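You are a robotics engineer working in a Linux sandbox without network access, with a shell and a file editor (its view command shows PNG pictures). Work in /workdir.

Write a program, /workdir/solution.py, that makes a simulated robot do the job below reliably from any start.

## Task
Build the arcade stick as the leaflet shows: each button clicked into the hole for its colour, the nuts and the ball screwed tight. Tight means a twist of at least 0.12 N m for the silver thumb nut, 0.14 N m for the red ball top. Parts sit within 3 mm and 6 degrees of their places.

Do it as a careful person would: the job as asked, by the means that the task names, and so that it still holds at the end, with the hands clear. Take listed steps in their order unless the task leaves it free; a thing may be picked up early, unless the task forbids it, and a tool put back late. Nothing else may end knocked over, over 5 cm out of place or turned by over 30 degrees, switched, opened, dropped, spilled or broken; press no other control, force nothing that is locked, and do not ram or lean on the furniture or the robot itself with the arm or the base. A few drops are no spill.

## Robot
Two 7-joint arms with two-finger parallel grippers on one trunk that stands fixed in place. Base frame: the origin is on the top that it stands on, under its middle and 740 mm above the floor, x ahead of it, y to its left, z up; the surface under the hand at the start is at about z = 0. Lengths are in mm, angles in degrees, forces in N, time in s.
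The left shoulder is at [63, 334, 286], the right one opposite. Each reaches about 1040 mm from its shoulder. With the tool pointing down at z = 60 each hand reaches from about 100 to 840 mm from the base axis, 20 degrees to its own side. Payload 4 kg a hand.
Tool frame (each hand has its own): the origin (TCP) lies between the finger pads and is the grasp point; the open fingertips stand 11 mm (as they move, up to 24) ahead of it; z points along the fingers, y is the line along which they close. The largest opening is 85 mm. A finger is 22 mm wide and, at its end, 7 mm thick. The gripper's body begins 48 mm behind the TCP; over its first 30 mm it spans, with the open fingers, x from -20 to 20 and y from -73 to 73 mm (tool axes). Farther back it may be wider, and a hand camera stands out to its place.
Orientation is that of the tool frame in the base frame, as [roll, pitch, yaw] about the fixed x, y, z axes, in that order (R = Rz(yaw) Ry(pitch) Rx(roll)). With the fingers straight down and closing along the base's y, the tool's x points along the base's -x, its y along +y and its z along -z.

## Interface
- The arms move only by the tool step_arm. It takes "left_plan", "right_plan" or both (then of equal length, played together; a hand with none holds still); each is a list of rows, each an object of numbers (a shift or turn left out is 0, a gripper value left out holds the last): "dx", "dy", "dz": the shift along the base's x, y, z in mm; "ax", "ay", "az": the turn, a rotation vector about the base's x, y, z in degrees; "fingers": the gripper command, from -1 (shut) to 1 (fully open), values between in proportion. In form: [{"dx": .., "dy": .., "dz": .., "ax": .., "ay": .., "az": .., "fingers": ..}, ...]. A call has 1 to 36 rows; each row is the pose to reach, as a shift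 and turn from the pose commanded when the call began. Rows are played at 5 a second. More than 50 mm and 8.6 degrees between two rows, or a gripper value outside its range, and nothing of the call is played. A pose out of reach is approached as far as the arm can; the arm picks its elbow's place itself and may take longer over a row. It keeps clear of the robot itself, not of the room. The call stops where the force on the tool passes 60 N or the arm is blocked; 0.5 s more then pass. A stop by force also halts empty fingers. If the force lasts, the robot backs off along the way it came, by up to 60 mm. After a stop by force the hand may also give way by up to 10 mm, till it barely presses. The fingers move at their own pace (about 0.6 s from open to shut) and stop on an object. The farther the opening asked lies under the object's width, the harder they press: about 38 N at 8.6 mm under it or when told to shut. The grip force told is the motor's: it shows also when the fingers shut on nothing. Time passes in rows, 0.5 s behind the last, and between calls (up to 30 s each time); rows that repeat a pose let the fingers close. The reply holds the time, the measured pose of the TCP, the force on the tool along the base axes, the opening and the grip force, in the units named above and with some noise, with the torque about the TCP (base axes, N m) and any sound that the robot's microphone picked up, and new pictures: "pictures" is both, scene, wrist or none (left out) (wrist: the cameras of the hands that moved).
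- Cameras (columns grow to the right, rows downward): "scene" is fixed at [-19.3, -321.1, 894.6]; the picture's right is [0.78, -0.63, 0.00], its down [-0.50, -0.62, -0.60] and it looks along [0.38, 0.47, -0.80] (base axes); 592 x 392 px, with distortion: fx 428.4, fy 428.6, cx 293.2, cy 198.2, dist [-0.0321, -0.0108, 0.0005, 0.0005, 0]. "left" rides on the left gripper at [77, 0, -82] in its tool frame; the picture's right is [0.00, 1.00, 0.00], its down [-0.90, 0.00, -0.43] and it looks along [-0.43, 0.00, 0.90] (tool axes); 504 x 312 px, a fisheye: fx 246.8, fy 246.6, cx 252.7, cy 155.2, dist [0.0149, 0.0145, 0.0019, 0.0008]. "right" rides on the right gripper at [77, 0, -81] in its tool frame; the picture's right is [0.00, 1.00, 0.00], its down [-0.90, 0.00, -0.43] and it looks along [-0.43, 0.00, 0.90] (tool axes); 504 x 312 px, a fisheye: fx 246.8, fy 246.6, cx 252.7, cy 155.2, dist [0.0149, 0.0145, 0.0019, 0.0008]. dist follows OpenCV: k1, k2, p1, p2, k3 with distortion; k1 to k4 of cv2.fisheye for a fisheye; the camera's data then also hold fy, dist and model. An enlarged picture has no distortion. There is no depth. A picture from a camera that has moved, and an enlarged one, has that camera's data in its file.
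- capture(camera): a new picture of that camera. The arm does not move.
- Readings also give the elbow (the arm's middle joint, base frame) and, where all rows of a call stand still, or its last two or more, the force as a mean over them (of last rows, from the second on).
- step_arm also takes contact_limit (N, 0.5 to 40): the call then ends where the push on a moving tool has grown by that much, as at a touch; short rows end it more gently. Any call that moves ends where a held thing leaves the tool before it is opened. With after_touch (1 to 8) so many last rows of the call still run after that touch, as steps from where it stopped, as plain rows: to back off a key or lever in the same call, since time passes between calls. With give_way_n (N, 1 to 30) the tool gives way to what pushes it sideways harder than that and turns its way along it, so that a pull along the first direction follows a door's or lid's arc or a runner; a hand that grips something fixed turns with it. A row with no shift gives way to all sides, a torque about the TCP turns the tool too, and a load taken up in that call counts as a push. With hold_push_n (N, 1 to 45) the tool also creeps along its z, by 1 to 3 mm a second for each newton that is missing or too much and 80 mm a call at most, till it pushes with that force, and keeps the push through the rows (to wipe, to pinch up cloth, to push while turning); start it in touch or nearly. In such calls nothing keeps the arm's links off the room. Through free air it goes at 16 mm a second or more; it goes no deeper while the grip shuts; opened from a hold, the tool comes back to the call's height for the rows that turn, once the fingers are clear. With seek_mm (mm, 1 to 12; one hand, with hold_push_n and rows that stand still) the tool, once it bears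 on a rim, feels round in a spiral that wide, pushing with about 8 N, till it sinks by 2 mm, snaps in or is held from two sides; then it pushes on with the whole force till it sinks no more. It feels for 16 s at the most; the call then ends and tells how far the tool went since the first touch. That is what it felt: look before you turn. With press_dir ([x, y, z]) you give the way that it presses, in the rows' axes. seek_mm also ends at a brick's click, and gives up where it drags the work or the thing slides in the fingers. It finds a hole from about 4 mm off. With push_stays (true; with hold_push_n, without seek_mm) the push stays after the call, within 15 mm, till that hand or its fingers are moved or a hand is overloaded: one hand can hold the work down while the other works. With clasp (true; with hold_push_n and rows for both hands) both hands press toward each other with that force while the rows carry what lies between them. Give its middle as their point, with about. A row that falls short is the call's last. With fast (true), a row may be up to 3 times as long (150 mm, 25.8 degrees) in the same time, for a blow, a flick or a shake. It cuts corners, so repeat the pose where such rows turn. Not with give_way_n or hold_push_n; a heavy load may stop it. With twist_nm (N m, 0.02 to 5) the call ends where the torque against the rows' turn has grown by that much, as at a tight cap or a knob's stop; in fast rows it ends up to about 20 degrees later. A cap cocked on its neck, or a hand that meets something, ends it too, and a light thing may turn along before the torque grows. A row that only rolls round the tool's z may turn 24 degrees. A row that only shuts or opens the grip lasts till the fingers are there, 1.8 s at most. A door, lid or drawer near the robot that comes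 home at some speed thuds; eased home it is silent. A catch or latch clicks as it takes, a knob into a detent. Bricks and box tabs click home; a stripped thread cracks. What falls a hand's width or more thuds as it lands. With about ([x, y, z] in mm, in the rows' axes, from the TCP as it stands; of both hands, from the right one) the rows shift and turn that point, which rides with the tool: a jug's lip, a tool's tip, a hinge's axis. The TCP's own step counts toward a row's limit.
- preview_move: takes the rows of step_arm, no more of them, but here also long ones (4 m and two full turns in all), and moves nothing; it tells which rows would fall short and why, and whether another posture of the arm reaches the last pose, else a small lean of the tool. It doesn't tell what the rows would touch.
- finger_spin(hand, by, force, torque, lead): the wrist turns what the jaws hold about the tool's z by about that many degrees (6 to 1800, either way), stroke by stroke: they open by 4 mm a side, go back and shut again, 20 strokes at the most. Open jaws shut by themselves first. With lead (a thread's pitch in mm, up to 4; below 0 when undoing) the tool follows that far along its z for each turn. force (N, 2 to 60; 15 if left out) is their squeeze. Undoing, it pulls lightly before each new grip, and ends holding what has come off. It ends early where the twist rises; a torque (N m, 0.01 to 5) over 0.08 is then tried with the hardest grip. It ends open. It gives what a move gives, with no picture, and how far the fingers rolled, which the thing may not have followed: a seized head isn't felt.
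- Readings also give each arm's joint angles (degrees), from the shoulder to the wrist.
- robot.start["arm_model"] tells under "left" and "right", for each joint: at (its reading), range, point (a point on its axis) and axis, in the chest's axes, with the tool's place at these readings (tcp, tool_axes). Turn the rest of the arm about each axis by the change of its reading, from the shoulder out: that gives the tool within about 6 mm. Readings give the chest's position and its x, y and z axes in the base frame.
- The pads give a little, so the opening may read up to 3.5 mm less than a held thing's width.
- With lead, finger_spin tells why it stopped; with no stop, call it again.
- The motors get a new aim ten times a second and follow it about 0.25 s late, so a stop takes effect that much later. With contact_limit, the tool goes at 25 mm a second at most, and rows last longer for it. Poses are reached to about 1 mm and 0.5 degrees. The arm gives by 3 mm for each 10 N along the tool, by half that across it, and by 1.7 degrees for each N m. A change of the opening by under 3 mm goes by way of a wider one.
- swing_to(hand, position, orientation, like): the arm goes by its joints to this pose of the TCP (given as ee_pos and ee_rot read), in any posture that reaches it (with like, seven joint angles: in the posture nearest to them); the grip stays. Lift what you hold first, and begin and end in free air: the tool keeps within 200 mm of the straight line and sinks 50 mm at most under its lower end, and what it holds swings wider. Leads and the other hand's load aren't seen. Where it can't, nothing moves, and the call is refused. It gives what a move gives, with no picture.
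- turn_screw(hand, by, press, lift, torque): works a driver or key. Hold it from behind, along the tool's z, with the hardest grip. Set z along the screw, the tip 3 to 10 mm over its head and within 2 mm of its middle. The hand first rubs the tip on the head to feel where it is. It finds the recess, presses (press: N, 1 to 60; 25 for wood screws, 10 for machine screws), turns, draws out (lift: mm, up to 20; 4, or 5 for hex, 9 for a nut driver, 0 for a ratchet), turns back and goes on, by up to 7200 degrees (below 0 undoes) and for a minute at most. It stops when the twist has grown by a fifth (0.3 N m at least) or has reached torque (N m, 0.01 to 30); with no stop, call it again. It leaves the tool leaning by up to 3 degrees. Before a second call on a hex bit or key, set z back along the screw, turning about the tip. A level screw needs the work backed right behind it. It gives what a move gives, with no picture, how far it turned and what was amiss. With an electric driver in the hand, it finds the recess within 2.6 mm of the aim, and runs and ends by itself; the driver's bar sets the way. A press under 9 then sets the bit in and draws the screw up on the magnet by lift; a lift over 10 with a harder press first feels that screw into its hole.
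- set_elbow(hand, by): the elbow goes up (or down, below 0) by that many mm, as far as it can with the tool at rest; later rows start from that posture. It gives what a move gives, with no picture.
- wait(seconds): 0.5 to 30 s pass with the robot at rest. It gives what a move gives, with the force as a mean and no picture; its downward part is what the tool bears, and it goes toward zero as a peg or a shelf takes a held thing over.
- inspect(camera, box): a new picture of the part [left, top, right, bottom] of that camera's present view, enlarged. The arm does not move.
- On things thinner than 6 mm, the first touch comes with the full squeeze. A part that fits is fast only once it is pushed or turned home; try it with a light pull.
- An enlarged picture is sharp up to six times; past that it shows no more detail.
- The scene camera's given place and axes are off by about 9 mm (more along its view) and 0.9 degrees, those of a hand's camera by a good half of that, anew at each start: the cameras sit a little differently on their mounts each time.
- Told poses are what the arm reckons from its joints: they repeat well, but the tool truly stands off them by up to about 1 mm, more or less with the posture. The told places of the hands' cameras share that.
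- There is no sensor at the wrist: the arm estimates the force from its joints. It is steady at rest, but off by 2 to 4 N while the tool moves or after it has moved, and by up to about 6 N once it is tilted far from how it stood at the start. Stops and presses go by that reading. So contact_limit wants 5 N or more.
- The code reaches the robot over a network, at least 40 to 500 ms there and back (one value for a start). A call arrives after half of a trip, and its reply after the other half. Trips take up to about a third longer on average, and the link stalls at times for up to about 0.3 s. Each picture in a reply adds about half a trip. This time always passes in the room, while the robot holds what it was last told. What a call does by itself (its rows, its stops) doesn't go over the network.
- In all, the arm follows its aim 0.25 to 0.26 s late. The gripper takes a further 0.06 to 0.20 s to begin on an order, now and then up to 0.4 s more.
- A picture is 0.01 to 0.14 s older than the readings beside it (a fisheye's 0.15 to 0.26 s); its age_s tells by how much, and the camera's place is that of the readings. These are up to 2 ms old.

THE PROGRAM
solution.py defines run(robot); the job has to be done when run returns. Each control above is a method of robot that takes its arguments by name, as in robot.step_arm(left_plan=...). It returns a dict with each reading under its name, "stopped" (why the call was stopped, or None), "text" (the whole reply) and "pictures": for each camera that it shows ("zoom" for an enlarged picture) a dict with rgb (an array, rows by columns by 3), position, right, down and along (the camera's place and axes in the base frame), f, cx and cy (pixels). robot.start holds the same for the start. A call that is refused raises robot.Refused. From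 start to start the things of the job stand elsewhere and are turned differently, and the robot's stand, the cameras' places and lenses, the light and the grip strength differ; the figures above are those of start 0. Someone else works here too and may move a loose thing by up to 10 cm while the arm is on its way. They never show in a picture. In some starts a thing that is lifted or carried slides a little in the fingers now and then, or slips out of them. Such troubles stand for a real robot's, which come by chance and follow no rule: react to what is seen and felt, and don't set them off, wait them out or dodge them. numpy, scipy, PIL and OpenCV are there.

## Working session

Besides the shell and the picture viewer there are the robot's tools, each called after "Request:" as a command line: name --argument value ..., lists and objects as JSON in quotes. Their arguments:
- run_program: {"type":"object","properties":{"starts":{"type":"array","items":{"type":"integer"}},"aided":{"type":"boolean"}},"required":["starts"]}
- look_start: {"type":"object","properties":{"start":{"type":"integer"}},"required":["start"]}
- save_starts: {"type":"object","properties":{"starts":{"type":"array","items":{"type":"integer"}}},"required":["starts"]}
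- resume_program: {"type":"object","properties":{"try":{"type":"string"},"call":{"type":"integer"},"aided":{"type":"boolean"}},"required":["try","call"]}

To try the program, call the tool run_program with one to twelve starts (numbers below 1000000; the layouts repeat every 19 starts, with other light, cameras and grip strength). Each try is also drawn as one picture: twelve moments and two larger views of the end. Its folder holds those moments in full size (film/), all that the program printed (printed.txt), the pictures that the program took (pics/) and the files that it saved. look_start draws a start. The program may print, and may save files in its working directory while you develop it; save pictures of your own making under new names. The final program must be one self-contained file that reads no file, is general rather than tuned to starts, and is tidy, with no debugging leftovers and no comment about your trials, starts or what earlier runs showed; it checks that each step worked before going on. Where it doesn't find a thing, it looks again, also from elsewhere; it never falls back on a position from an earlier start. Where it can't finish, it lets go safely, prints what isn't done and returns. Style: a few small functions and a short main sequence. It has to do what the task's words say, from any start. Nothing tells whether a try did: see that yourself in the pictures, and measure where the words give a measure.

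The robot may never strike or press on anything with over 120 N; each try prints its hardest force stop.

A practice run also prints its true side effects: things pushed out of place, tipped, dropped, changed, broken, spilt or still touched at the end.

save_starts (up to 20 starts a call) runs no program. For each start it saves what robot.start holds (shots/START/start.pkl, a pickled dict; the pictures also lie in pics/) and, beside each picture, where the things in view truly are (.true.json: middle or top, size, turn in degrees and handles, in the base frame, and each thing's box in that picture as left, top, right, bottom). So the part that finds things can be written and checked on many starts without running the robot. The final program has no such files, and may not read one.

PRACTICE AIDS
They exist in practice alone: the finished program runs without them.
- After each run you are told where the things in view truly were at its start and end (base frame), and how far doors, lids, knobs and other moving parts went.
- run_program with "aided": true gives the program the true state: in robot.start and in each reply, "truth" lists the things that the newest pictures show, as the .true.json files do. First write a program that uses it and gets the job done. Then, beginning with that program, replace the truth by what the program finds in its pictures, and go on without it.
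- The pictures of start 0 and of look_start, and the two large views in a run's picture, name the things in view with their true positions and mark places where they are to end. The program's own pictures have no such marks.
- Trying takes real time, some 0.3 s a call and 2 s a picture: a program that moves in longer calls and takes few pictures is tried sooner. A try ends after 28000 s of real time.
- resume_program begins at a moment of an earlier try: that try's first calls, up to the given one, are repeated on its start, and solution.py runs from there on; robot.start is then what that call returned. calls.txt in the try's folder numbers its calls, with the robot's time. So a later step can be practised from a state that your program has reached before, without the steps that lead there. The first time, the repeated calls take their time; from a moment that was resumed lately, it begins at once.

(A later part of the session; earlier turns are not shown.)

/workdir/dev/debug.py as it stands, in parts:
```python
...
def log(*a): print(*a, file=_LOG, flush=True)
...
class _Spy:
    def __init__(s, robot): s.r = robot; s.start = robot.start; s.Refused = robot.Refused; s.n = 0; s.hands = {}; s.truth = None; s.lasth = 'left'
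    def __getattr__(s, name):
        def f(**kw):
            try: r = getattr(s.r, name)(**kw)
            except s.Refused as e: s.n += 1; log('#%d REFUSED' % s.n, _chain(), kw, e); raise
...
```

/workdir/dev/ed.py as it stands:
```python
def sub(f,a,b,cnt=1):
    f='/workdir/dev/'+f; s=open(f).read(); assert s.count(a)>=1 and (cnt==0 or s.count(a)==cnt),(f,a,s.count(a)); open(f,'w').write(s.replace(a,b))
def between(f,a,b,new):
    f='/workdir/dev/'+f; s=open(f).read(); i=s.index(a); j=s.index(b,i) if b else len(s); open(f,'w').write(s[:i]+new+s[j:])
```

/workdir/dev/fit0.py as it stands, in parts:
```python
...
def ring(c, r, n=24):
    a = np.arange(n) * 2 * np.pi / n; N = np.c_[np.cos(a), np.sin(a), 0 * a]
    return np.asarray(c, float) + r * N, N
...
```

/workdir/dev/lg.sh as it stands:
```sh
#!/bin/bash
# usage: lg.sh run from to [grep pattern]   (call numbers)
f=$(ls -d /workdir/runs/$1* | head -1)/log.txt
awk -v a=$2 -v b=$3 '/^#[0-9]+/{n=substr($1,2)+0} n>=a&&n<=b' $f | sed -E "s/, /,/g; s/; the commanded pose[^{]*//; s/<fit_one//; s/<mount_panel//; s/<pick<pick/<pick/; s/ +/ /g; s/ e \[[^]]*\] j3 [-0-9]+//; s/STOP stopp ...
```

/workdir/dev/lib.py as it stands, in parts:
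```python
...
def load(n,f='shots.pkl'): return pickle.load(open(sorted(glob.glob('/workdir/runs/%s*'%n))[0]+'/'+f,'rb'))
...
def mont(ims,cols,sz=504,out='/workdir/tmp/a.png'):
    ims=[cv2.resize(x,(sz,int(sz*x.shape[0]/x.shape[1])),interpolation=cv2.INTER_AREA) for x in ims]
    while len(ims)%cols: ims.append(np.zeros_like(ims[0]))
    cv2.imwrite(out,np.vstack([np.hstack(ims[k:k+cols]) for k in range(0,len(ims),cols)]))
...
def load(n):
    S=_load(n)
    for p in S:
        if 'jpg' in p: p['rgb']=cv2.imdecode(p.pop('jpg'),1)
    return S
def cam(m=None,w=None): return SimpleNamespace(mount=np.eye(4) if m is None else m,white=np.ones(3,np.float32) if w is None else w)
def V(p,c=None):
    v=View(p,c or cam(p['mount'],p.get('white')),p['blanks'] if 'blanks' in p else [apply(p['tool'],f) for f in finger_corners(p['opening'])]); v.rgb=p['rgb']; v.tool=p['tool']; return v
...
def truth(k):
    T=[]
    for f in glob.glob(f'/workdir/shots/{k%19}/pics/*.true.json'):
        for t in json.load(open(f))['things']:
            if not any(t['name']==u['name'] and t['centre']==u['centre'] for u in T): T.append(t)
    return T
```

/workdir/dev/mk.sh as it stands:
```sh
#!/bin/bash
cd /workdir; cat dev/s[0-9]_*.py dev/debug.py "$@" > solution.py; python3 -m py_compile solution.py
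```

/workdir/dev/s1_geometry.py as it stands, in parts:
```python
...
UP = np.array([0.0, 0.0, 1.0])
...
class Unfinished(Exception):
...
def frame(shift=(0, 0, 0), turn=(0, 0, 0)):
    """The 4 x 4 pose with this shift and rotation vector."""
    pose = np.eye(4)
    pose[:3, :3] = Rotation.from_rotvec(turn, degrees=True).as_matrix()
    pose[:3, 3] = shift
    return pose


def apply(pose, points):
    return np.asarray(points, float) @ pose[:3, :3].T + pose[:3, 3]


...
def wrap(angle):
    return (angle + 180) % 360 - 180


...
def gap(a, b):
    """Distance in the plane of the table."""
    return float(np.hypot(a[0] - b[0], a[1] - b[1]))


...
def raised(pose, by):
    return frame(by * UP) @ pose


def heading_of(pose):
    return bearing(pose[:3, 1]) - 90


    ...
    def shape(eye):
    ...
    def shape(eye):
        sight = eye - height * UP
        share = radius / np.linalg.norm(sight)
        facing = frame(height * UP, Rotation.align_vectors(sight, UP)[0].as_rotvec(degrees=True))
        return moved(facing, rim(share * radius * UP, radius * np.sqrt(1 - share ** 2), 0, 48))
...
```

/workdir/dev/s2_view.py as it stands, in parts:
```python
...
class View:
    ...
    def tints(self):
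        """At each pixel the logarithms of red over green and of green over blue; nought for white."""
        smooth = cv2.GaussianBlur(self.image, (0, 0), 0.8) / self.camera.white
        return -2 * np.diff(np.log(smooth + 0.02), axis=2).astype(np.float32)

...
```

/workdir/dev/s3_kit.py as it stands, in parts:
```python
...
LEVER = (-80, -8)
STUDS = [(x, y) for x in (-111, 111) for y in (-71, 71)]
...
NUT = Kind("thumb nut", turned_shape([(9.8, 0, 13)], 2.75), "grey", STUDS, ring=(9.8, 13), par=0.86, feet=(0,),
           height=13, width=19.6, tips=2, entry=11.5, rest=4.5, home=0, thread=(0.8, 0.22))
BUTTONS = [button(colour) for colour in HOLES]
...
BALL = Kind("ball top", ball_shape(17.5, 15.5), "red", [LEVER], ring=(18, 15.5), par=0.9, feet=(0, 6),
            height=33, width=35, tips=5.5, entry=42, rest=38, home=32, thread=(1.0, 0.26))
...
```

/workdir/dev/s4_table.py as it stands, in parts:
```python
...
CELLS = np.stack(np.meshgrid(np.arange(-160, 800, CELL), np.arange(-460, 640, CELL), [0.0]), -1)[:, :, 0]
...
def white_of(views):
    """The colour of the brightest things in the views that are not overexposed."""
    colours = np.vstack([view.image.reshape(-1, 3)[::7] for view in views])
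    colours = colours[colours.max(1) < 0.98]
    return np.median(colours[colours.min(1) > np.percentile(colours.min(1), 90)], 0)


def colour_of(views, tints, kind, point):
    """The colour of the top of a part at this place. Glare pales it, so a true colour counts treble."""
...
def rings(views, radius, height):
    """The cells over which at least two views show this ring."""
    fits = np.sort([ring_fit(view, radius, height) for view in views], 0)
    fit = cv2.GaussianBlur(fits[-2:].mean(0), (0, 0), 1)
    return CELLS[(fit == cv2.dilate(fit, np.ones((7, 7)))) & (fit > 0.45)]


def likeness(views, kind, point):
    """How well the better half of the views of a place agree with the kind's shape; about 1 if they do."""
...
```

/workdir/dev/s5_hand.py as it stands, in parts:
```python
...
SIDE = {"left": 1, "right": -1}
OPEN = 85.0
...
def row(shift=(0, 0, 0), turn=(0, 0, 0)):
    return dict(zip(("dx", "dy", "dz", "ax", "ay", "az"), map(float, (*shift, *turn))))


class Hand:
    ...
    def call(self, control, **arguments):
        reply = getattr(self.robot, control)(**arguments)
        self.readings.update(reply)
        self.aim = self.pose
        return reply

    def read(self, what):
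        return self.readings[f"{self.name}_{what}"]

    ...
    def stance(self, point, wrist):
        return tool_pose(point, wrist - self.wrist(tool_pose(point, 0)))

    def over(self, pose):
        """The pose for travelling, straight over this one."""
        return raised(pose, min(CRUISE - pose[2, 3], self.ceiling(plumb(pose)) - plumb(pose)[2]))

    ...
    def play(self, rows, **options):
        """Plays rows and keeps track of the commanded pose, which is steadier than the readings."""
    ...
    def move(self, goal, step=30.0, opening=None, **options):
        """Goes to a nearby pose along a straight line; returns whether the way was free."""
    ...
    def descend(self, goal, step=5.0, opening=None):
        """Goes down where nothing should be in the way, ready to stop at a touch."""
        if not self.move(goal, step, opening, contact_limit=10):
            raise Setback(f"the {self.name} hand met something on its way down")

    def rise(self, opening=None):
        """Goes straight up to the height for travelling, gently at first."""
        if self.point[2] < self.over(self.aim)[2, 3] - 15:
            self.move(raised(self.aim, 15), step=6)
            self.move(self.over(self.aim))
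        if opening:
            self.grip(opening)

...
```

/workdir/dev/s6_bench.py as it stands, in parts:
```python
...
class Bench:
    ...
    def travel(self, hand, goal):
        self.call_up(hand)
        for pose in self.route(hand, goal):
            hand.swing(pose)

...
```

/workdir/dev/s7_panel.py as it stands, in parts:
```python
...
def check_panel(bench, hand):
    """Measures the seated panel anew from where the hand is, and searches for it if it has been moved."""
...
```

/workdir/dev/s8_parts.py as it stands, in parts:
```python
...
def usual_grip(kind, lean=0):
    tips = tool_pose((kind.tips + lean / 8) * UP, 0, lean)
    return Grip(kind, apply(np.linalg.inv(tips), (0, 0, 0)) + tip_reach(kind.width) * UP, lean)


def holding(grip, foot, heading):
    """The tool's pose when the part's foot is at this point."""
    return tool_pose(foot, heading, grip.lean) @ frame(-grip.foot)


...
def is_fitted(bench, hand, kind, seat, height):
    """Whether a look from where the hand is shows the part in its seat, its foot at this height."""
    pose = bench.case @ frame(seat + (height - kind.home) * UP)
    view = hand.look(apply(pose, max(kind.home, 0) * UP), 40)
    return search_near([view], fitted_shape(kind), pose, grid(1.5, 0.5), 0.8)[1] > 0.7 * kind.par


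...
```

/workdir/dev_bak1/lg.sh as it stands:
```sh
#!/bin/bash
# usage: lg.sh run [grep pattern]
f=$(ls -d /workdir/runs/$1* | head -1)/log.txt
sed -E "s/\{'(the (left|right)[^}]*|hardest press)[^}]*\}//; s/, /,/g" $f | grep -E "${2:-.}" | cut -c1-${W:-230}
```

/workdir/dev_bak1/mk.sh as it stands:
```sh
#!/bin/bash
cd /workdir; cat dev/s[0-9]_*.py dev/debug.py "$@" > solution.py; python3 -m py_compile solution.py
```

View /workdir/runs/017_start20/film.png

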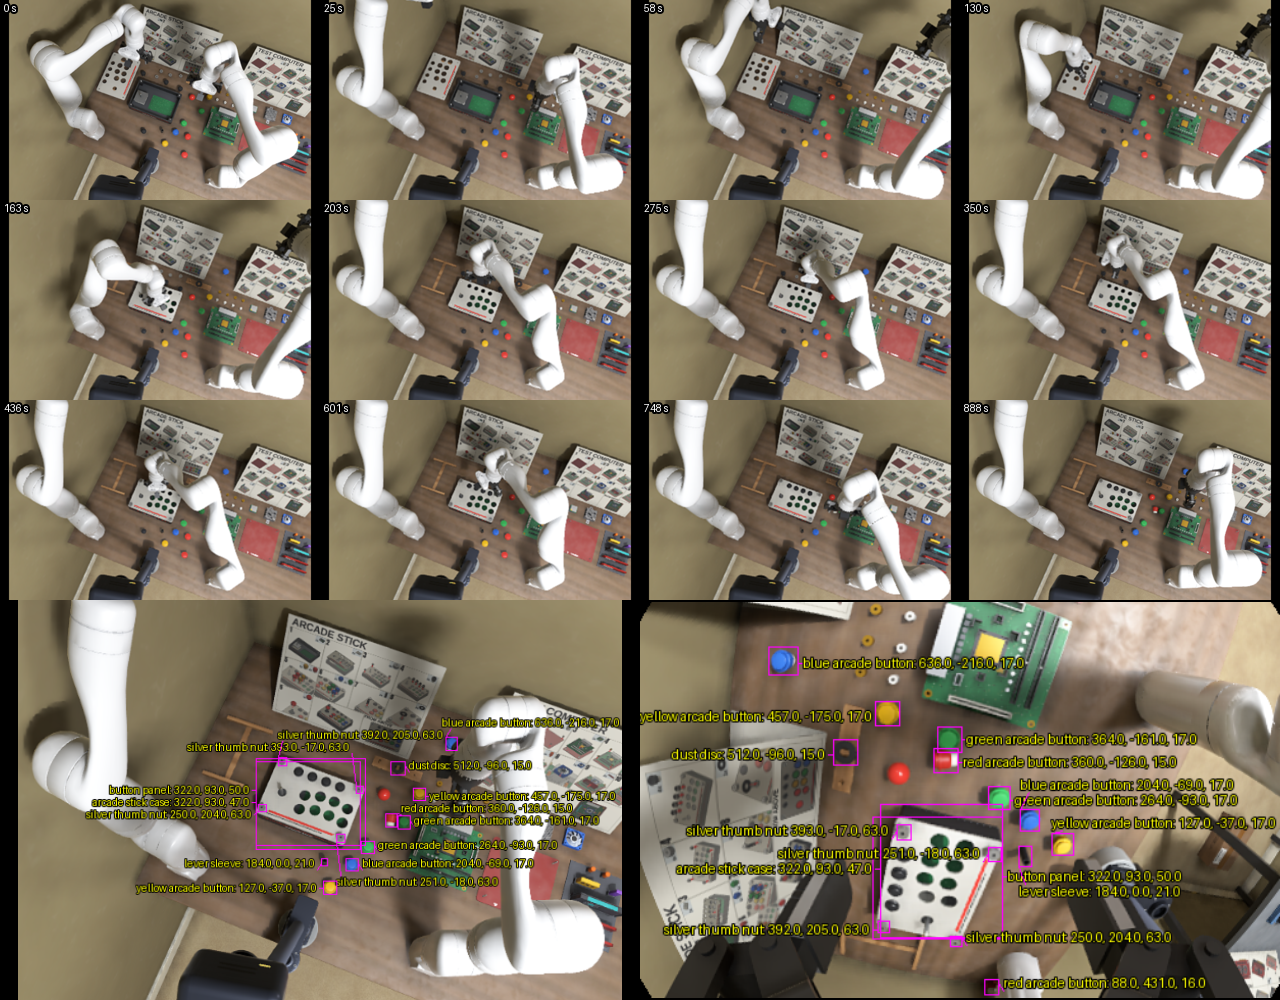

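```bash
cd /workdir; dev/lg.sh 017_start24 190 999 "==|!!|pinpoint|grip<pick|COLOUR|shot.*(pick|look_around)|heard|lower insert" | cut -c1-130 | tail -62; dev/lg.sh 017_start29 72 125 | grep -v shot | cut -c1-330
```

```text
#213 press<lower<insert l t 504.2 [377.4,269.0,81.6] [179.7,12.4,153.5] F [0.5,-1.0,0.0] w 18.4 25.0 j7 -146 STOP it sank and bear
 lower insert black button True off [-1.04 0.41 0.2 ]
== PICK black button [446. 141.5 0. ] left 0
#223 shot 53 pick<pick
 search_near pinpoint<pick [447. 142.5 ] s0.73
 align pinpoint<pick [447.17 142.99 0. 0. ] q0.74 d[0.17 0.49]
#226 grip<pick l t 525.1 [447.4,143.2,52.8] [179.7,0.1,139.0] F [1.1,-0.8,0.4] w 18.8 24.9 j7 -158 
#234 lower<insert l t 538.7 [382.3,226.3,81.0] [179.8,0.1,147.1] F [0.9,-0.8,0.5] w 18.8 24.8 j7 -158 STOP touch{'heard': 'snap'}
 lower insert black button True off [-0.82 -0.26 0.3 ]
== PICK black button [450.5 224. 0. ] left 0
#244 shot 57 pick<pick
 search_near pinpoint<pick [451.5 225. ] s0.68
 align pinpoint<pick [451.57 225.5 0. 0. ] q0.80 d[0.07 0.5 ]
#247 grip<pick l t 558.6 [451.3,226.0,52.9] [179.7,0.3,134.4] F [0.9,-0.6,1.2] w 18.8 24.9 j7 -147 
#256 press<lower<insert l t 574.1 [383.1,185.8,80.7] [-179.7,0.2,141.2] F [1.2,-0.5,0.2] w 18.8 25.0 j7 -157 STOP it sank and bear
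 lower insert black button True off [-0.66 0.73 0.6 ]
== PICK red button [117.5 77. 0. ] left 0
#267 shot 61 pick<pick
 search_near pinpoint<pick [117.5 76. ] s0.81
 align pinpoint<pick [117.73 76.01 0. 0. ] q0.73 d[0.23 0.01]
#270 grip<pick l t 601.3 [117.9,76.1,52.0] [179.7,0.2,-2.1] F [0.4,-0.8,-0.8] w 24.8 24.5 j7 -76 
#278 lower<insert l t 616.8 [325.0,265.3,80.4] [179.8,0.2,61.1] F [1.2,-0.2,1.4] w 24.8 25.1 j7 -72 STOP touch{'heard': 'snap'}
 lower insert red button True off [-0.54 0.12 0.51]
== PICK red button [510.5 0.5 0. ] left 0
#289 shot 65 pick<pick
 search_near pinpoint<pick [511.5 -0.5 ] s0.65
 align pinpoint<pick [512.06 0.29 0. 0. ] q0.26 d[0.56 0.79]
!! SETBACK pick<pick the red button is not where it was
#294 shot 66 view_from<look_around
#296 shot 67 view_from<look_around
#298 shot 68 view_from<look_around
== PICK red button [510.5 -1. 0. ] left 1
#302 shot 69 pick<pick
 search_near pinpoint<pick [511.5 -1. ] s0.68
 align pinpoint<pick [512.4 0.42 0. 0. ] q0.27 d[0.9 1.42]
#305 grip<pick l t 666.1 [512.3,0.2,51.9] [180.0,0.0,-126.4] F [0.2,0.1,0.4] w 29.2 24.6 j7 89 
!! SETBACK pick<pick the fingers did not close on a red button
#311 shot 70 view_from<look_around
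#313 shot 71 view_from<look_around
#315 shot 72 view_from<look_around
== PICK red button [510.5 -1. 0. ] left 2
#319 shot 73 pick<pick
 search_near pinpoint<pick [511.5 -1. ] s0.64
 align pinpoint<pick [511.59 -0.35 0. 0. ] q0.35 d[0.09 0.65]
!! SETBACK pick<pick the red button is not where it was
#324 shot 74 view_from<look_around
#326 shot 75 view_from<look_around
#328 shot 76 view_from<look_around
== PICK red button [510.5 -1. 0. ] left 3
#332 shot 77 pick<pick
 search_near pinpoint<pick [511.5 0. ] s0.64
 align pinpoint<pick [511.96 -0.1 0. 0. ] q0.25 d[ 0.46 -0.1 ]
!! SETBACK pick<pick the red button is not where it was
#337 shot 78 view_from<look_around
#339 shot 79 view_from<look_around
#341 shot 80 view_from<look_around
== PICK red button [510.5 -1. 0. ] left 4
#345 shot 81 pick<pick
 search_near pinpoint<pick [510.5 -3. ] s0.68
 align pinpoint<pick [510.47 -3.31 0. 0. ] q0.23 d[-0.03 -0.31]
#348 grip<pick l t 734.8 [510.1,-3.5,52.1] [-179.9,0.0,-126.3] F [1.0,-0.2,-1.4] w 28.8 24.8 j7 89 
!! SETBACK pick<pick the fingers did not close on a red button
#72 swing<travel<approach r t 191.4 [350.8,69.6,170.5] [180.0,0.0,158.9] F [1.3,0.3,-0.2] w 85.2 0.0 j7 104 
#74 descend<pick r t 196.2 [349.6,69.3,71.5] [-180.0,0.0,159.0] F [0.6,1.1,-0.1] w 33.5 0.1 j7 103 
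 search_near pinpoint<pick [350. 70.5 ] s0.86
 align pinpoint<pick [350.31 70.28 0. 0. ] q0.61 d[ 0.31 -0.22]
#76 descend<pick r t 198.2 [349.1,69.9,42.3] [-180.0,0.0,159.0] F [1.2,0.5,-0.7] w 33.5 0.2 j7 103 
#77 descend<pick r t 199.9 [350.5,69.9,25.3] [-180.0,0.0,159.0] F [0.7,-1.0,-0.9] w 33.5 0.1 j7 103 
#78 grip<pick r t 201.1 [350.5,69.9,25.2] [180.0,0.0,159.5] F [1.0,-0.2,-0.6] w 19.5 36.8 j7 103 
#79 rise<pick r t 202.3 [349.9,70.3,41.0] [180.0,0.0,159.4] F [1.0,1.7,-1.7] w 19.5 36.4 j7 104 
#80 rise<pick r t 203.9 [349.7,70.2,170.1] [180.0,0.0,159.5] F [-0.3,-0.1,-1.5] w 19.5 36.9 j7 104 
#81 swing<travel<approach r t 206.6 [359.7,-160.2,170.2] [-179.9,-0.1,134.8] F [1.6,-0.2,-0.5] w 19.5 37.3 j7 106 
#82 REFUSED swing<travel<approach {'hand': 'right','position': [154.02201118487446,337.50211412531763,170.0],'orientation': [180.0,2.5444437451708134e-14,6.968445546665007],'like': [81.99423302843762,
!! SETBACK swing<travel<approach no way for the right arm: it found no way there; nothing moved
#83 REFUSED swing<travel<approach {'hand': 'right','position': [154.0447372188559,337.66317460523413,170.0],'orientation': [180.0,1.2722218725854067e-14,-23.031554453334998],'like': [81.99422681011977
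!! SETBACK swing<travel<approach no way for the right arm: it found no way there; nothing moved
#84 REFUSED swing<travel<approach {'hand': 'right','position': [154.08286010207755,337.35126864117353,170.0],'orientation': [180.0,2.5444437451708134e-14,36.96844554666502],'like': [81.987327238144,58
!! SETBACK swing<travel<approach no way for the right arm: it found no way there; nothing moved
#85 REFUSED swing<travel<approach {'hand': 'right','position': [154.6458231129957,337.57835989176095,170.0],'orientation': [179.99999999999997,1.2722218725854067e-14,-173.031554453335],'like': [81.942
!! SETBACK swing<travel<approach no way for the right arm: it found no way there; nothing moved
#86 swing<travel<approach r t 211.7 [419.8,-159.9,259.7] [-179.9,0.1,160.1] F [1.5,1.5,-2.2] w 19.5 36.4 j7 134 
#87 REFUSED swing<travel<approach {'hand': 'right','position': [154.58497419579263,337.72920537590505,170.0],'orientation': [-180.0,1.2722218725854067e-14,-143.031554453335],'like': [81.94957629182402
!! SETBACK swing<travel<approach no way for the right arm: it found no way there; nothing moved
#88 REFUSED swing<travel<approach {'hand': 'right','position': [154.14494878156933,337.79129405539686,170.0],'orientation': [180.0,0.0,-53.03155445333499],'like': [81.98731480150596,59.10074733002377,
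!! SETBACK swing<travel<approach no way for the right arm: it found no way there; nothing moved
#89 REFUSED swing<travel<approach {'hand': 'right','position': [154.6230970790143,337.41729941184445,170.0],'orientation': [180.0,1.2722218725854067e-14,156.96844554666504],'like': [81.94265806489236,
!! SETBACK swing<travel<approach no way for the right arm: it found no way there; nothing moved
#90 REFUSED swing<travel<approach {'hand': 'right','position': [154.21097955224022,337.2510570784601,170.0],'orientation': [-179.99999999999997,0.0,66.968445546665],'like': [81.97535755937591,58.97663
!! SETBACK swing<travel<approach no way for the right arm: it found no way there; nothing moved
!! SETBACK approach<insert the right hand finds no way down
#91 swing<travel<approach r t 216.2 [360.4,50.3,169.5] [-179.8,0.1,-173.2] F [0.1,1.0,-1.9] w 19.5 37.1 j7 135 
#93 descend<put_down<free_hands r t 222.2 [360.3,49.7,40.0] [179.9,-0.3,-173.3] F [1.2,1.2,-0.8] w 19.5 37.0 j7 136 
#94 put_down<free_hands r t 224.6 [360.5,49.8,25.7] [179.9,-0.2,-173.3] F [-0.8,0.4,5.0] w 19.5 37.1 j7 136 
#95 grip<release<put_down r t 226.2 [360.4,49.6,25.6] [179.9,-0.3,-173.3] F [0.0,1.4,0.3] w 33.5 0.0 j7 136 
#96 rise<put_down<free_hands r t 227.5 [360.7,50.2,38.0] [179.8,-0.2,-173.3] F [0.0,1.3,0.4] w 33.5 0.0 j7 135 
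#97 rise<put_down<free_hands r t 229.2 [360.0,50.1,170.7] [179.8,-0.2,-173.3] F [0.8,1.0,-0.8] w 33.5 0.1 j7 135 
#98 grip<rise<put_down r t 230.5 [360.0,50.1,170.3] [179.9,-0.3,-173.3] F [0.8,0.7,-0.8] w 84.8 0.2 j7 135 
#99 grip<release<free_hands r t 231.3 [360.0,50.1,170.3] [179.9,-0.3,-173.3] F [0.6,0.8,-0.7] w 84.8 0.0 j7 135 
== PICK thumb nut [402.5 204.5 0. ] right 1
#100 swing<travel<approach r t 233.9 [402.7,204.5,170.3] [-179.7,0.0,162.4] F [0.2,0.8,-1.2] w 84.8 0.1 j7 106 
#102 descend<pick r t 238.7 [402.0,204.8,71.6] [179.8,0.2,162.4] F [2.0,0.7,-1.1] w 33.2 0.1 j7 105 
 search_near pinpoint<pick [404.5 205.5 ] s0.87
 align pinpoint<pick [404.24 205.76 0. 0. ] q0.61 d[-0.26 0.26]
#104 descend<pick r t 240.8 [404.0,205.4,41.8] [179.8,0.2,162.4] F [1.4,1.3,0.7] w 33.2 0.1 j7 105 
#105 descend<pick r t 242.4 [404.5,205.9,26.2] [179.8,0.2,162.4] F [-0.2,1.3,0.0] w 33.2 0.1 j7 105 
#106 grip<pick r t 243.6 [404.6,206.0,26.2] [179.6,-0.3,162.4] F [0.1,1.1,-0.5] w 19.5 36.9 j7 105 
#107 rise<pick r t 244.8 [404.5,205.9,41.7] [179.6,-0.3,162.4] F [0.8,0.3,-1.7] w 19.5 37.0 j7 105 
#108 rise<pick r t 246.5 [404.1,205.2,169.8] [179.7,-0.3,162.4] F [0.9,1.7,-1.7] w 19.5 36.4 j7 105 
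#109 REFUSED swing<travel<approach {'hand': 'right','position': [154.03851067293584,337.5041307845966,170.0],'orientation': [180.0,2.5444437451708134e-14,6.968445546665007],'like': [81.99286874291268,
!! SETBACK swing<travel<approach no way for the right arm: it found no way there; nothing moved
#110 REFUSED swing<travel<approach {'hand': 'right','position': [154.06003452430593,337.65667133936984,170.0],'orientation': [180.0,1.2722218725854067e-14,-23.031554453334998],'like': [81.992863165078
!! SETBACK swing<travel<approach no way for the right arm: it found no way there; nothing moved
#111 REFUSED swing<travel<approach {'hand': 'right','position': [154.09614074824864,337.36126486337054,170.0],'orientation': [180.0,2.5444437451708134e-14,36.96844554666502],'like': [81.98632810541716
!! SETBACK swing<travel<approach no way for the right arm: it found no way there; nothing moved
#112 swing<travel<approach r t 252.3 [359.8,-100.3,260.1] [180.0,0.1,143.0] F [0.4,1.0,0.3] w 19.5 37.5 j7 105 
#113 REFUSED swing<travel<approach {'hand': 'right','position': [154.62932362493433,337.576343232482,170.0],'orientation': [179.99999999999997,1.2722218725854067e-14,-173.031554453335],'like': [81.944
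!! SETBACK swing<travel<approach no way for the right arm: it found no way there; nothing moved
#114 swing<travel<approach r t 255.3 [419.6,-160.2,259.7] [180.0,0.1,160.3] F [1.2,-0.1,0.8] w 19.5 36.7 j7 135 
#115 REFUSED swing<travel<approach {'hand': 'right','position': [154.57169354962153,337.71920915370805,170.0],'orientation': [-180.0,1.2722218725854067e-14,-143.031554453335],'like': [81.9505741435828
!! SETBACK swing<travel<approach no way for the right arm: it found no way there; nothing moved
#116 REFUSED swing<travel<approach {'hand': 'right','position': [154.15494500376636,337.7780134092257,170.0],'orientation': [180.0,0.0,-53.03155445333499],'like': [81.98631694974712,59.097962430902,4.
!! SETBACK swing<travel<approach no way for the right arm: it found no way there; nothing moved
#117 REFUSED swing<travel<approach {'hand': 'right','position': [154.60779977356424,337.42380267770875,170.0],'orientation': [180.0,1.2722218725854067e-14,156.96844554666504],'like': [81.9440223504172
!! SETBACK swing<travel<approach no way for the right arm: it found no way there; nothing moved
#118 REFUSED swing<travel<approach {'hand': 'right','position': [154.21748281810457,337.26635438391014,170.0],'orientation': [-179.99999999999997,0.0,66.968445546665],'like': [81.97499176547717,58.980
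!! SETBACK swing<travel<approach no way for the right arm: it found no way there; nothing moved
!! SETBACK approach<insert the right hand finds no way down
#119 swing<travel<approach r t 261.8 [15.1,155.3,170.3] [-179.9,0.0,-144.9] F [2.1,1.1,-0.4] w 19.5 36.5 j7 121 
#121 descend<put_down<free_hands r t 267.7 [15.0,154.8,40.6] [-179.9,-0.1,-144.4] F [1.3,2.1,-2.0] w 19.5 36.5 j7 121 
#122 put_down<free_hands r t 270.2 [15.5,155.3,25.4] [-179.9,-0.1,-144.5] F [1.4,-1.0,3.6] w 19.5 36.8 j7 121 
#123 grip<release<put_down r t 271.6 [15.5,155.2,25.3] [-179.9,-0.1,-144.5] F [1.2,0.3,-0.9] w 33.5 0.0 j7 121 
#124 rise<put_down<free_hands r t 272.8 [15.4,155.2,38.3] [-179.9,-0.1,-144.5] F [1.8,1.4,0.2] w 33.5 0.1 j7 120 
#125 rise<put_down<free_hands r t 274.6 [15.6,155.0,170.4] [179.9,0.1,-144.5] F [1.3,1.6,-2.1] w 33.5 0.0 j7 120 
```

```bash
cd /workdir; grep STOCK runs/017_start24/log.txt | head -1; cat > tmp/t8.py <<'EOF'
exec(open('/workdir/dev/lib.py').read())
def survey_views(run):
    S=load(run); M={p['hand']:(p['mount'],p['white']) for p in S if 'pick' in p['tag'] or 'look_around' in p['tag']}
    import re
    L=open(glob.glob('/workdir/runs/%s*'%run)[0]+'/log.txt').read()
    ms=[np.array(m.split(),float) for m in re.findall(r'fit_mount.*mount \[(.*)\]',L)]
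    C={'left':cam(frame(ms[0][:3],ms[0][3:])),'right':cam(frame(ms[1][:3],ms[1][3:]))}
    vs=[V(p,C[p['hand']]) for p in S[:10]]
    C['right'].white=white_of(vs[:5]); C['left'].white=white_of(vs[5:])
    return vs,S
if __name__=='__main__':
  for run in ('017_start24','017_start19','017_start20','017_start29'):
    vs,S=survey_views(run); tints=[v.tints() for v in vs]; print(run)
    for kind in (BUTTONS[1],BALL):
        for foot in kind.feet:
            for p in rings(vs,kind.ring[0],kind.ring[1]+foot)+foot*UP:
                if colour_of(vs,tints,kind,p)=='red' and likeness(vs,kind,p)>0.6: print('  ',kind.name,p,'%.2f'%likeness(vs,kind,p))
  S=load('017_start24'); mont([np.ascontiguousarray(S[i]['rgb'][::-1,::-1,::-1]) for i in (0,4,61,65,66,67)],3,400)
EOF
python3 tmp/t8.py
python3 - <<'EOF'
exec(open('/workdir/dev/lib.py').read())
for k in range(19):
    T=truth(k); c=[t for t in T if 'case' in t['name']][0]; p=[t for t in T if 'panel' in t['name']][0]; C=frame((*c['centre'][:2],0),(0,0,c['yaw']))
    st=apply(C,[(*s,0) for s in STUDS+[LEVER]])
    print(k,c['centre'][:2],c['yaw'],'wall',p['centre'][1]+108,' '.join('(%d,%d L%d R%d M%d)'%(s[0],s[1],gap(s,(60,330)),gap(s,(60,-330)),gap(s,(0,0))) for s in st if gap(s,(60,330))<235 or gap(s,(60,-330))>700 or gap(s,(0,0))<170 or gap(s,(60,-330))<235))
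EOF
```

```text
    STOCK 19 dus(512,51,14) yel(443,11,0) blu(426,80,0) blu(290,-4,0) yel(303,54,0) bla(465,335,0) sle(165,203,0) bal(618,-34,0) gre(363,74,0) thu(522,338,0) bla(446,141,0) thu(510,161,0) thu(515,300,0) thu(518,224,0) red(117,77,0) bla(450,224,0) red(510,0,0) gre(48,117,0) bla(437,276,0)
017_start24
   red button [614. -34.   0.] 0.99
   red button [510.5   0.5   0. ] 0.90
   red button [117.5  77.    0. ] 0.96
   red button [138.5  86.    0. ] 0.67
   ball top [618.5 -34.    0. ] 1.00
   ball top [515.   2.   0.] 0.97
   ball top [113.   78.5   0. ] 0.92
   ball top [617.  -32.5   6. ] 0.97
   ball top [512.   2.   6.] 0.97
   ball top [116.   78.5   6. ] 0.89
   ball top [137.  86.   6.] 0.66
017_start19
   red button [ 462.5 -122.5    0. ] 0.95
   red button [342.5 -23.5   0. ] 1.00
   red button [105.5 -22.    0. ] 0.88
   red button [128.  -7.   0.] 0.77
   ball top [ 464.  -119.5    0. ] 0.97
   ball top [342.5 -19.    0. ] 0.91
   ball top [ 99.5 -17.5   0. ] 0.78
   ball top [123.5 -10.    0. ] 0.69
   ball top [ 464. -121.    6.] 0.97
   ball top [104.  -20.5   6. ] 0.88
   ball top [342.5 -20.5   6. ] 0.96
   ball top [125.   -8.5   6. ] 0.62
017_start20
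   red button [ 108.5 -151.     0. ] 0.81
   red button [ 131.  -146.5    0. ] 0.73
   red button [ 204.5 -136.     0. ] 0.82
   red button [419.  -86.5   0. ] 0.95
   ball top [ 102.5 -151.     0. ] 0.80
   ball top [ 125.  -134.5    0. ] 0.69
   ball top [ 200.  -134.5    0. ] 0.77
   ball top [ 219.5 -119.5    0. ] 0.64
   ball top [422. -85.   0.] 0.99
   ball top [ 105.5 -151.     6. ] 0.83
   ball top [ 129.5 -145.     6. ] 0.61
   ball top [ 201.5 -136.     6. ] 0.82
   ball top [420.5 -85.    6. ] 0.98
017_start29
   red button [285.5 -14.5   0. ] 0.98
   red button [447.5  -2.5   0. ] 0.94
   red button [71.  84.5  0. ] 0.96
   ball top [284.  -11.5   0. ] 0.91
   ball top [452.   -2.5   0. ] 1.02
   ball top [65. 86.  0.] 0.92
   ball top [285.5 -13.    6. ] 0.93
   ball top [449.   -2.5   6. ] 0.99
   ball top [68. 86.  6.] 0.89
0 [272.0, 144.0] -90.0 wall 492.0 (200,255 L159 R601 M324) (264,224 L229 R590 M346)
1 [322.0, 94.0] -90.0 wall 450.0 (250,205 L228 R568 M324)
2 [233.0, 161.0] 3.0 wall 474.0 (125,84 L254 R419 M151) (118,226 L119 R559 M255) (153,148 L203 R487 M213)
3 [320.0, 145.0] -86.0 wall 494.0 (241,250 L197 R608 M348)
4 [322.0, 144.0] -90.0 wall 490.0 (250,255 L205 R615 M357)
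5 [319.0, 246.0] -89.0 wall 596.0 (246,355 L187 R710 M432) (388,358 L329 R762 M528) (309,325 L249 R701 M449)
6 [272.0, 94.0] -90.0 wall 447.0 (200,205 L188 R553 M287)
7 [238.0, 48.0] -1.0 wall 442.0 (125,-21 L357 R315 M127) (128,120 L219 R456 M176) (157,41 L304 R384 M163)
8 [322.0, 158.0] -90.0 wall 495.0 (250,269 L200 R628 M367)
9 [272.0, 94.0] -90.0 wall 434.0 (200,205 L188 R553 M287)
10 [226.0, 227.0] -90.0 wall 592.0 (154,338 L95 R674 M371) (297,338 L237 R708 M449) (155,115 L234 R456 M193) (217,307 L159 R656 M376)
11 [322.0, 144.0] -90.0 wall 492.0 (250,255 L205 R615 M357)
12 [329.0, 150.0] -90.0 wall 498.0 (258,261 L209 R623 M366)
13 [272.0, 194.0] -90.0 wall 535.0 (200,305 L143 R650 M365) (264,274 L211 R637 M380)
14 [272.0, 94.0] -90.0 wall 446.0 (200,205 L188 R553 M287)
15 [322.0, 244.0] -90.0 wall 595.0 (250,355 L192 R711 M434) (393,355 L333 R761 M529) (314,324 L254 R701 M451)
16 [322.0, 144.0] -90.0 wall 499.0 (250,255 L205 R615 M357)
17 [270.0, 95.0] -90.0 wall 443.0 (198,206 L186 R553 M286)
18 [272.0, 194.0] -90.0 wall 548.0 (200,305 L143 R650 M365) (264,274 L211 R637 M380)
```

View /workdir/tmp/a.png

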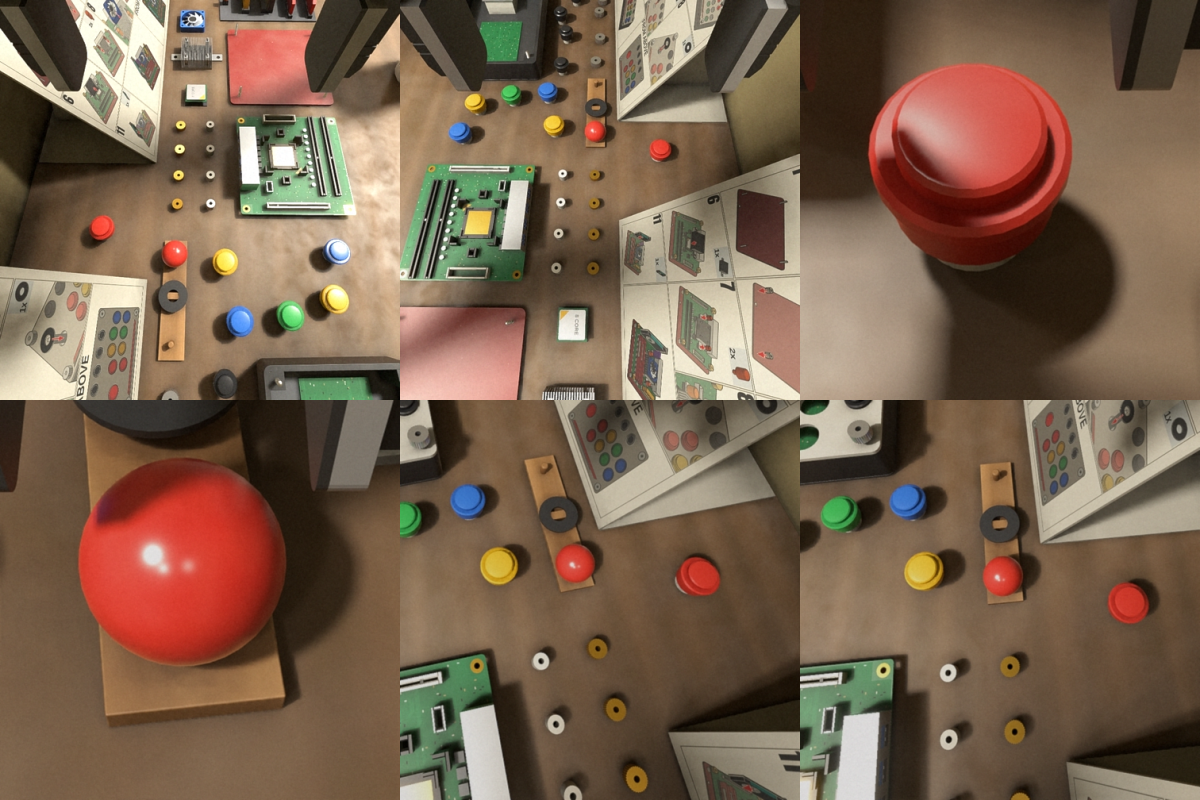

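```bash
cd /workdir; dev/lg.sh 017_start19 186 194 | cut -c1-150; grep -n "^19[0-4] \|^ *19[0-4]" runs/017_start19/calls.txt | cut -c1-150; cat > dev/e7.py <<'EOF'

def build(bench):
    L,R=bench.hands
    L.camera.mount=frame((-0.03,4.67,6.05),(-0.01,-0.04,-0.12)); R.camera.mount=frame((-0.03,1.65,-3.63),(-0.26,-0.27,-0.34))
    bench.case=bench.panel=frame((271.6,144.7,52),(0,0,-89.8)); bench.relief=np.zeros(CELLS.shape[:2],np.float32); R.parked=True
    def tq(tag): log('   torque',tag,R.read('torque'),R.read('force'),R.read('joint angles'))
    def goto(stud,wrist,lean=0):
        grip=usual_grip(NUT,lean); foot=apply(bench.case,(*stud,0)); heading=heading_of(R.stance(foot,wrist))
        bench.travel(R,R.over(holding(grip,foot,heading))); check_panel(bench,R); foot=apply(bench.case,(*stud,0))
        R.descend(raised(holding(grip,foot,heading),20),opening=30); R.descend(holding(grip,foot,heading),step=4); return foot,grip,heading
    def turn(foot,by,step,**o):
        n=int(abs(by)/step)+1
        return R.play([row((0,0,0.8*by/360*s),(0,0,by*s)) for s in np.arange(1,n+1)/n],about=(foot-R.aim[:3,3]).tolist(),**o)['stopped']
    def strokes(foot,grip,heading,arc,step,opening,limit,n):
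        for k in range(n):
            R.grip(opening); tq('grip'); st=turn(foot,-arc,step,twist_nm=limit); tq('turned')
            done=wrap(heading-heading_of(R.pose)); R.grip(28)
            turn(foot,done,step); R.move(holding(grip,foot,heading))
            if st: log('STOPPED after',k*arc+done); return
    foot,grip,heading=goto((111,71),75)
    strokes(foot,grip,heading,150,23,16,0.08,18)
    for k in range(2):
        R.grip(0); tq('hard'); turn(foot,-30,1,twist_nm=0.22); tq('tight'); R.call('wait',seconds=0.5); tq('wait'); R.grip(28); tq('open'); R.move(holding(grip,foot,heading))
    R.rise(OPEN); is_fitted(bench,R,NUT,np.array([111,71,0.]),0); is_fitted(bench,R,NUT,np.array([111,71,0.]),4.5)
    foot,grip,heading=goto((111,-71),45,12)
    strokes(foot,grip,heading,90,8,0,0.15,4)
    R.rise(OPEN)
    foot,grip,heading=goto((-111,-71),-100)
    for by in (100,100,700):
        r=R.call('finger_spin',hand='right',by=by,force=15,torque=0.22,lead=0.8); tq('spin')
    R.rise(OPEN)
EOF
dev/mk.sh dev/e7.py
```

```text
#186 shot 47 check_panel<insert
 align check_panel<insert [271.34 143.49 52. -89.74] q0.99 d[ 1.09 -0.29 -0.1 ]
#187 descend<lower<insert l t 412.1 [343.2,33.4,94.4] [180.0,-0.1,103.6] F [-2.2,-3.3,2.0] w 20.0 28.9 j7 -149 
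#188 lower<insert l t 414.0 [342.8,33.1,82.4] [179.9,0.0,103.6] F [-3.7,-1.4,6.6] w 20.0 28.7 j7 -149 
 lower insert thumb nut True off [-0.15 -0.15 -0.2 ]
#189 grip<release<insert l t 415.6 [342.7,33.1,82.4] [179.9,0.0,103.6] F [-2.9,-1.9,2.5] w 26.7 0.1 j7 -149 
#190 rise<insert l t 416.9 [342.7,33.3,95.0] [179.9,0.0,103.6] F [-2.1,-3.1,0.8] w 26.7 0.1 j7 -149 
#191 rise<insert l t 418.2 [342.6,34.0,169.7] [179.8,0.0,103.6] F [-2.2,-2.8,1.6] w 26.7 0.1 j7 -149 
#192 grip<rise<insert l t 419.6 [342.7,33.8,169.3] [179.9,0.0,104.1] F [-2.3,-2.1,1.8] w 85.3 0.2 j7 -149 
#193 shot 48 is_fitted<insert
 search_near is_fitted<insert [342.35 32.31 56.5 -89.74] s0.72
== PICK black button [416. 195.5 0. ] left 0
#194 swing<travel<approach l t 421.9 [415.5,195.6,170.1] [-179.8,0.2,129.4] F [-2.5,-2.4,1.8] w 85.3 0.2 j7 -148 
190:190 416.9 s step_arm
191:191 418.2 s step_arm
192:192 419.6 s step_arm
193:193 419.8 s inspect
194:194 421.9 s swing_to
```

```bash
cd /workdir; sed -i 's/R.parked=True/L.parked=True/; s/goto((111,71),75)/goto((-111,71),75)/; s/np.array(\[111,71,0.\])/np.array([-111,71,0.])/g' dev/e7.py; python3 - <<'EOF'
exec(open('/workdir/dev/ed.py').read())
sub('debug.py',"def __init__(s, robot): s.r = robot; s.start = robot.start;","""def __init__(s, robot):
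        if 'left' not in robot.start.get('pictures', {}) or 'right' not in robot.start['pictures']:
            robot.start['pictures'] = {h: robot.capture(camera=h)['pictures'][h] for h in SIDE}
        s.r = robot; s.start = robot.start;""")
EOF
dev/mk.sh dev/e7.py
```

```text
(no output)
```

Request:
resume_program --try "017_start19" --call 134 --aided true

```text
start 19: the program ran to its end; ended at 567 s after 85 calls; force stops 0; side effects: none; picture: runs/018_start19/film.png
truly, at the start (base frame, mm): arcade stick case middle [272.0, 144.0, 47.0], turned -90.0 degrees; button panel middle [327.0, 384.0, 16.0], turned 0.0 degrees; lever sleeve middle [247.0, -98.0, 21.0], turned 10.0 degrees; dust disc middle [464.0, -70.0, 15.0], turned -90.0 degrees; silver thumb nut middle [489.0, 394.0, 7.0], turned -120.0 degrees; silver thumb nut middle [445.0, 256.0, 7.0], turned -66.0 degrees; silver thumb nut middle [420.0, 138.0, 7.0], turned 25.0 degrees; silver thumb nut middle [439.0, 65.0, 7.0], turned 164.0 degrees; red arcade button middle [344.0, -23.0, 17.0], turned -16.0 degrees; red arcade button middle [106.0, -22.0, 17.0], turned -165.0 degrees; yellow arcade button middle [159.0, -95.0, 17.0], turned -28.0 degrees; yellow arcade button middle [521.0, -184.0, 17.0], turned 141.0 degrees; green arcade button middle [412.0, 2.0, 17.0], turned -86.0 degrees; green arcade button middle [366.0, -99.0, 17.0], turned -173.0 degrees; blue arcade button middle [281.0, -35.0, 17.0], turned -69.0 degrees; blue arcade button middle [112.0, 79.0, 17.0], turned -4.0 degrees
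truly, at the end (base frame, mm): arcade stick case middle [271.0, 144.0, 47.0], turned -90.0 degrees; button panel middle [271.0, 144.0, 50.0], turned -90.0 degrees; lever sleeve middle [247.0, -98.0, 21.0], turned 10.0 degrees; dust disc middle [464.0, -70.0, 15.0], turned -90.0 degrees; silver thumb nut middle [489.0, 394.0, 7.0], turned -120.0 degrees; silver thumb nut middle [201.0, 33.0, 63.0], turned 174.0 degrees; silver thumb nut middle [342.0, 256.0, 62.0], turned -56.0 degrees; silver thumb nut middle [200.0, 255.0, 61.0], turned 52.0 degrees; red arcade button middle [344.0, -23.0, 17.0], turned -16.0 degrees; red arcade button middle [106.0, -22.0, 17.0], turned -165.0 degrees; yellow arcade button middle [159.0, -95.0, 17.0], turned -28.0 degrees; yellow arcade button middle [521.0, -184.0, 17.0], turned 141.0 degrees; green arcade button middle [412.0, 2.0, 17.0], turned -86.0 degrees; green arcade button middle [366.0, -99.0, 17.0], turned -173.0 degrees; blue arcade button middle [281.0, -35.0, 17.0], turned -69.0 degrees; blue arcade button middle [112.0, 79.0, 17.0], turned -4.0 degrees
The arcade stick is built.
```

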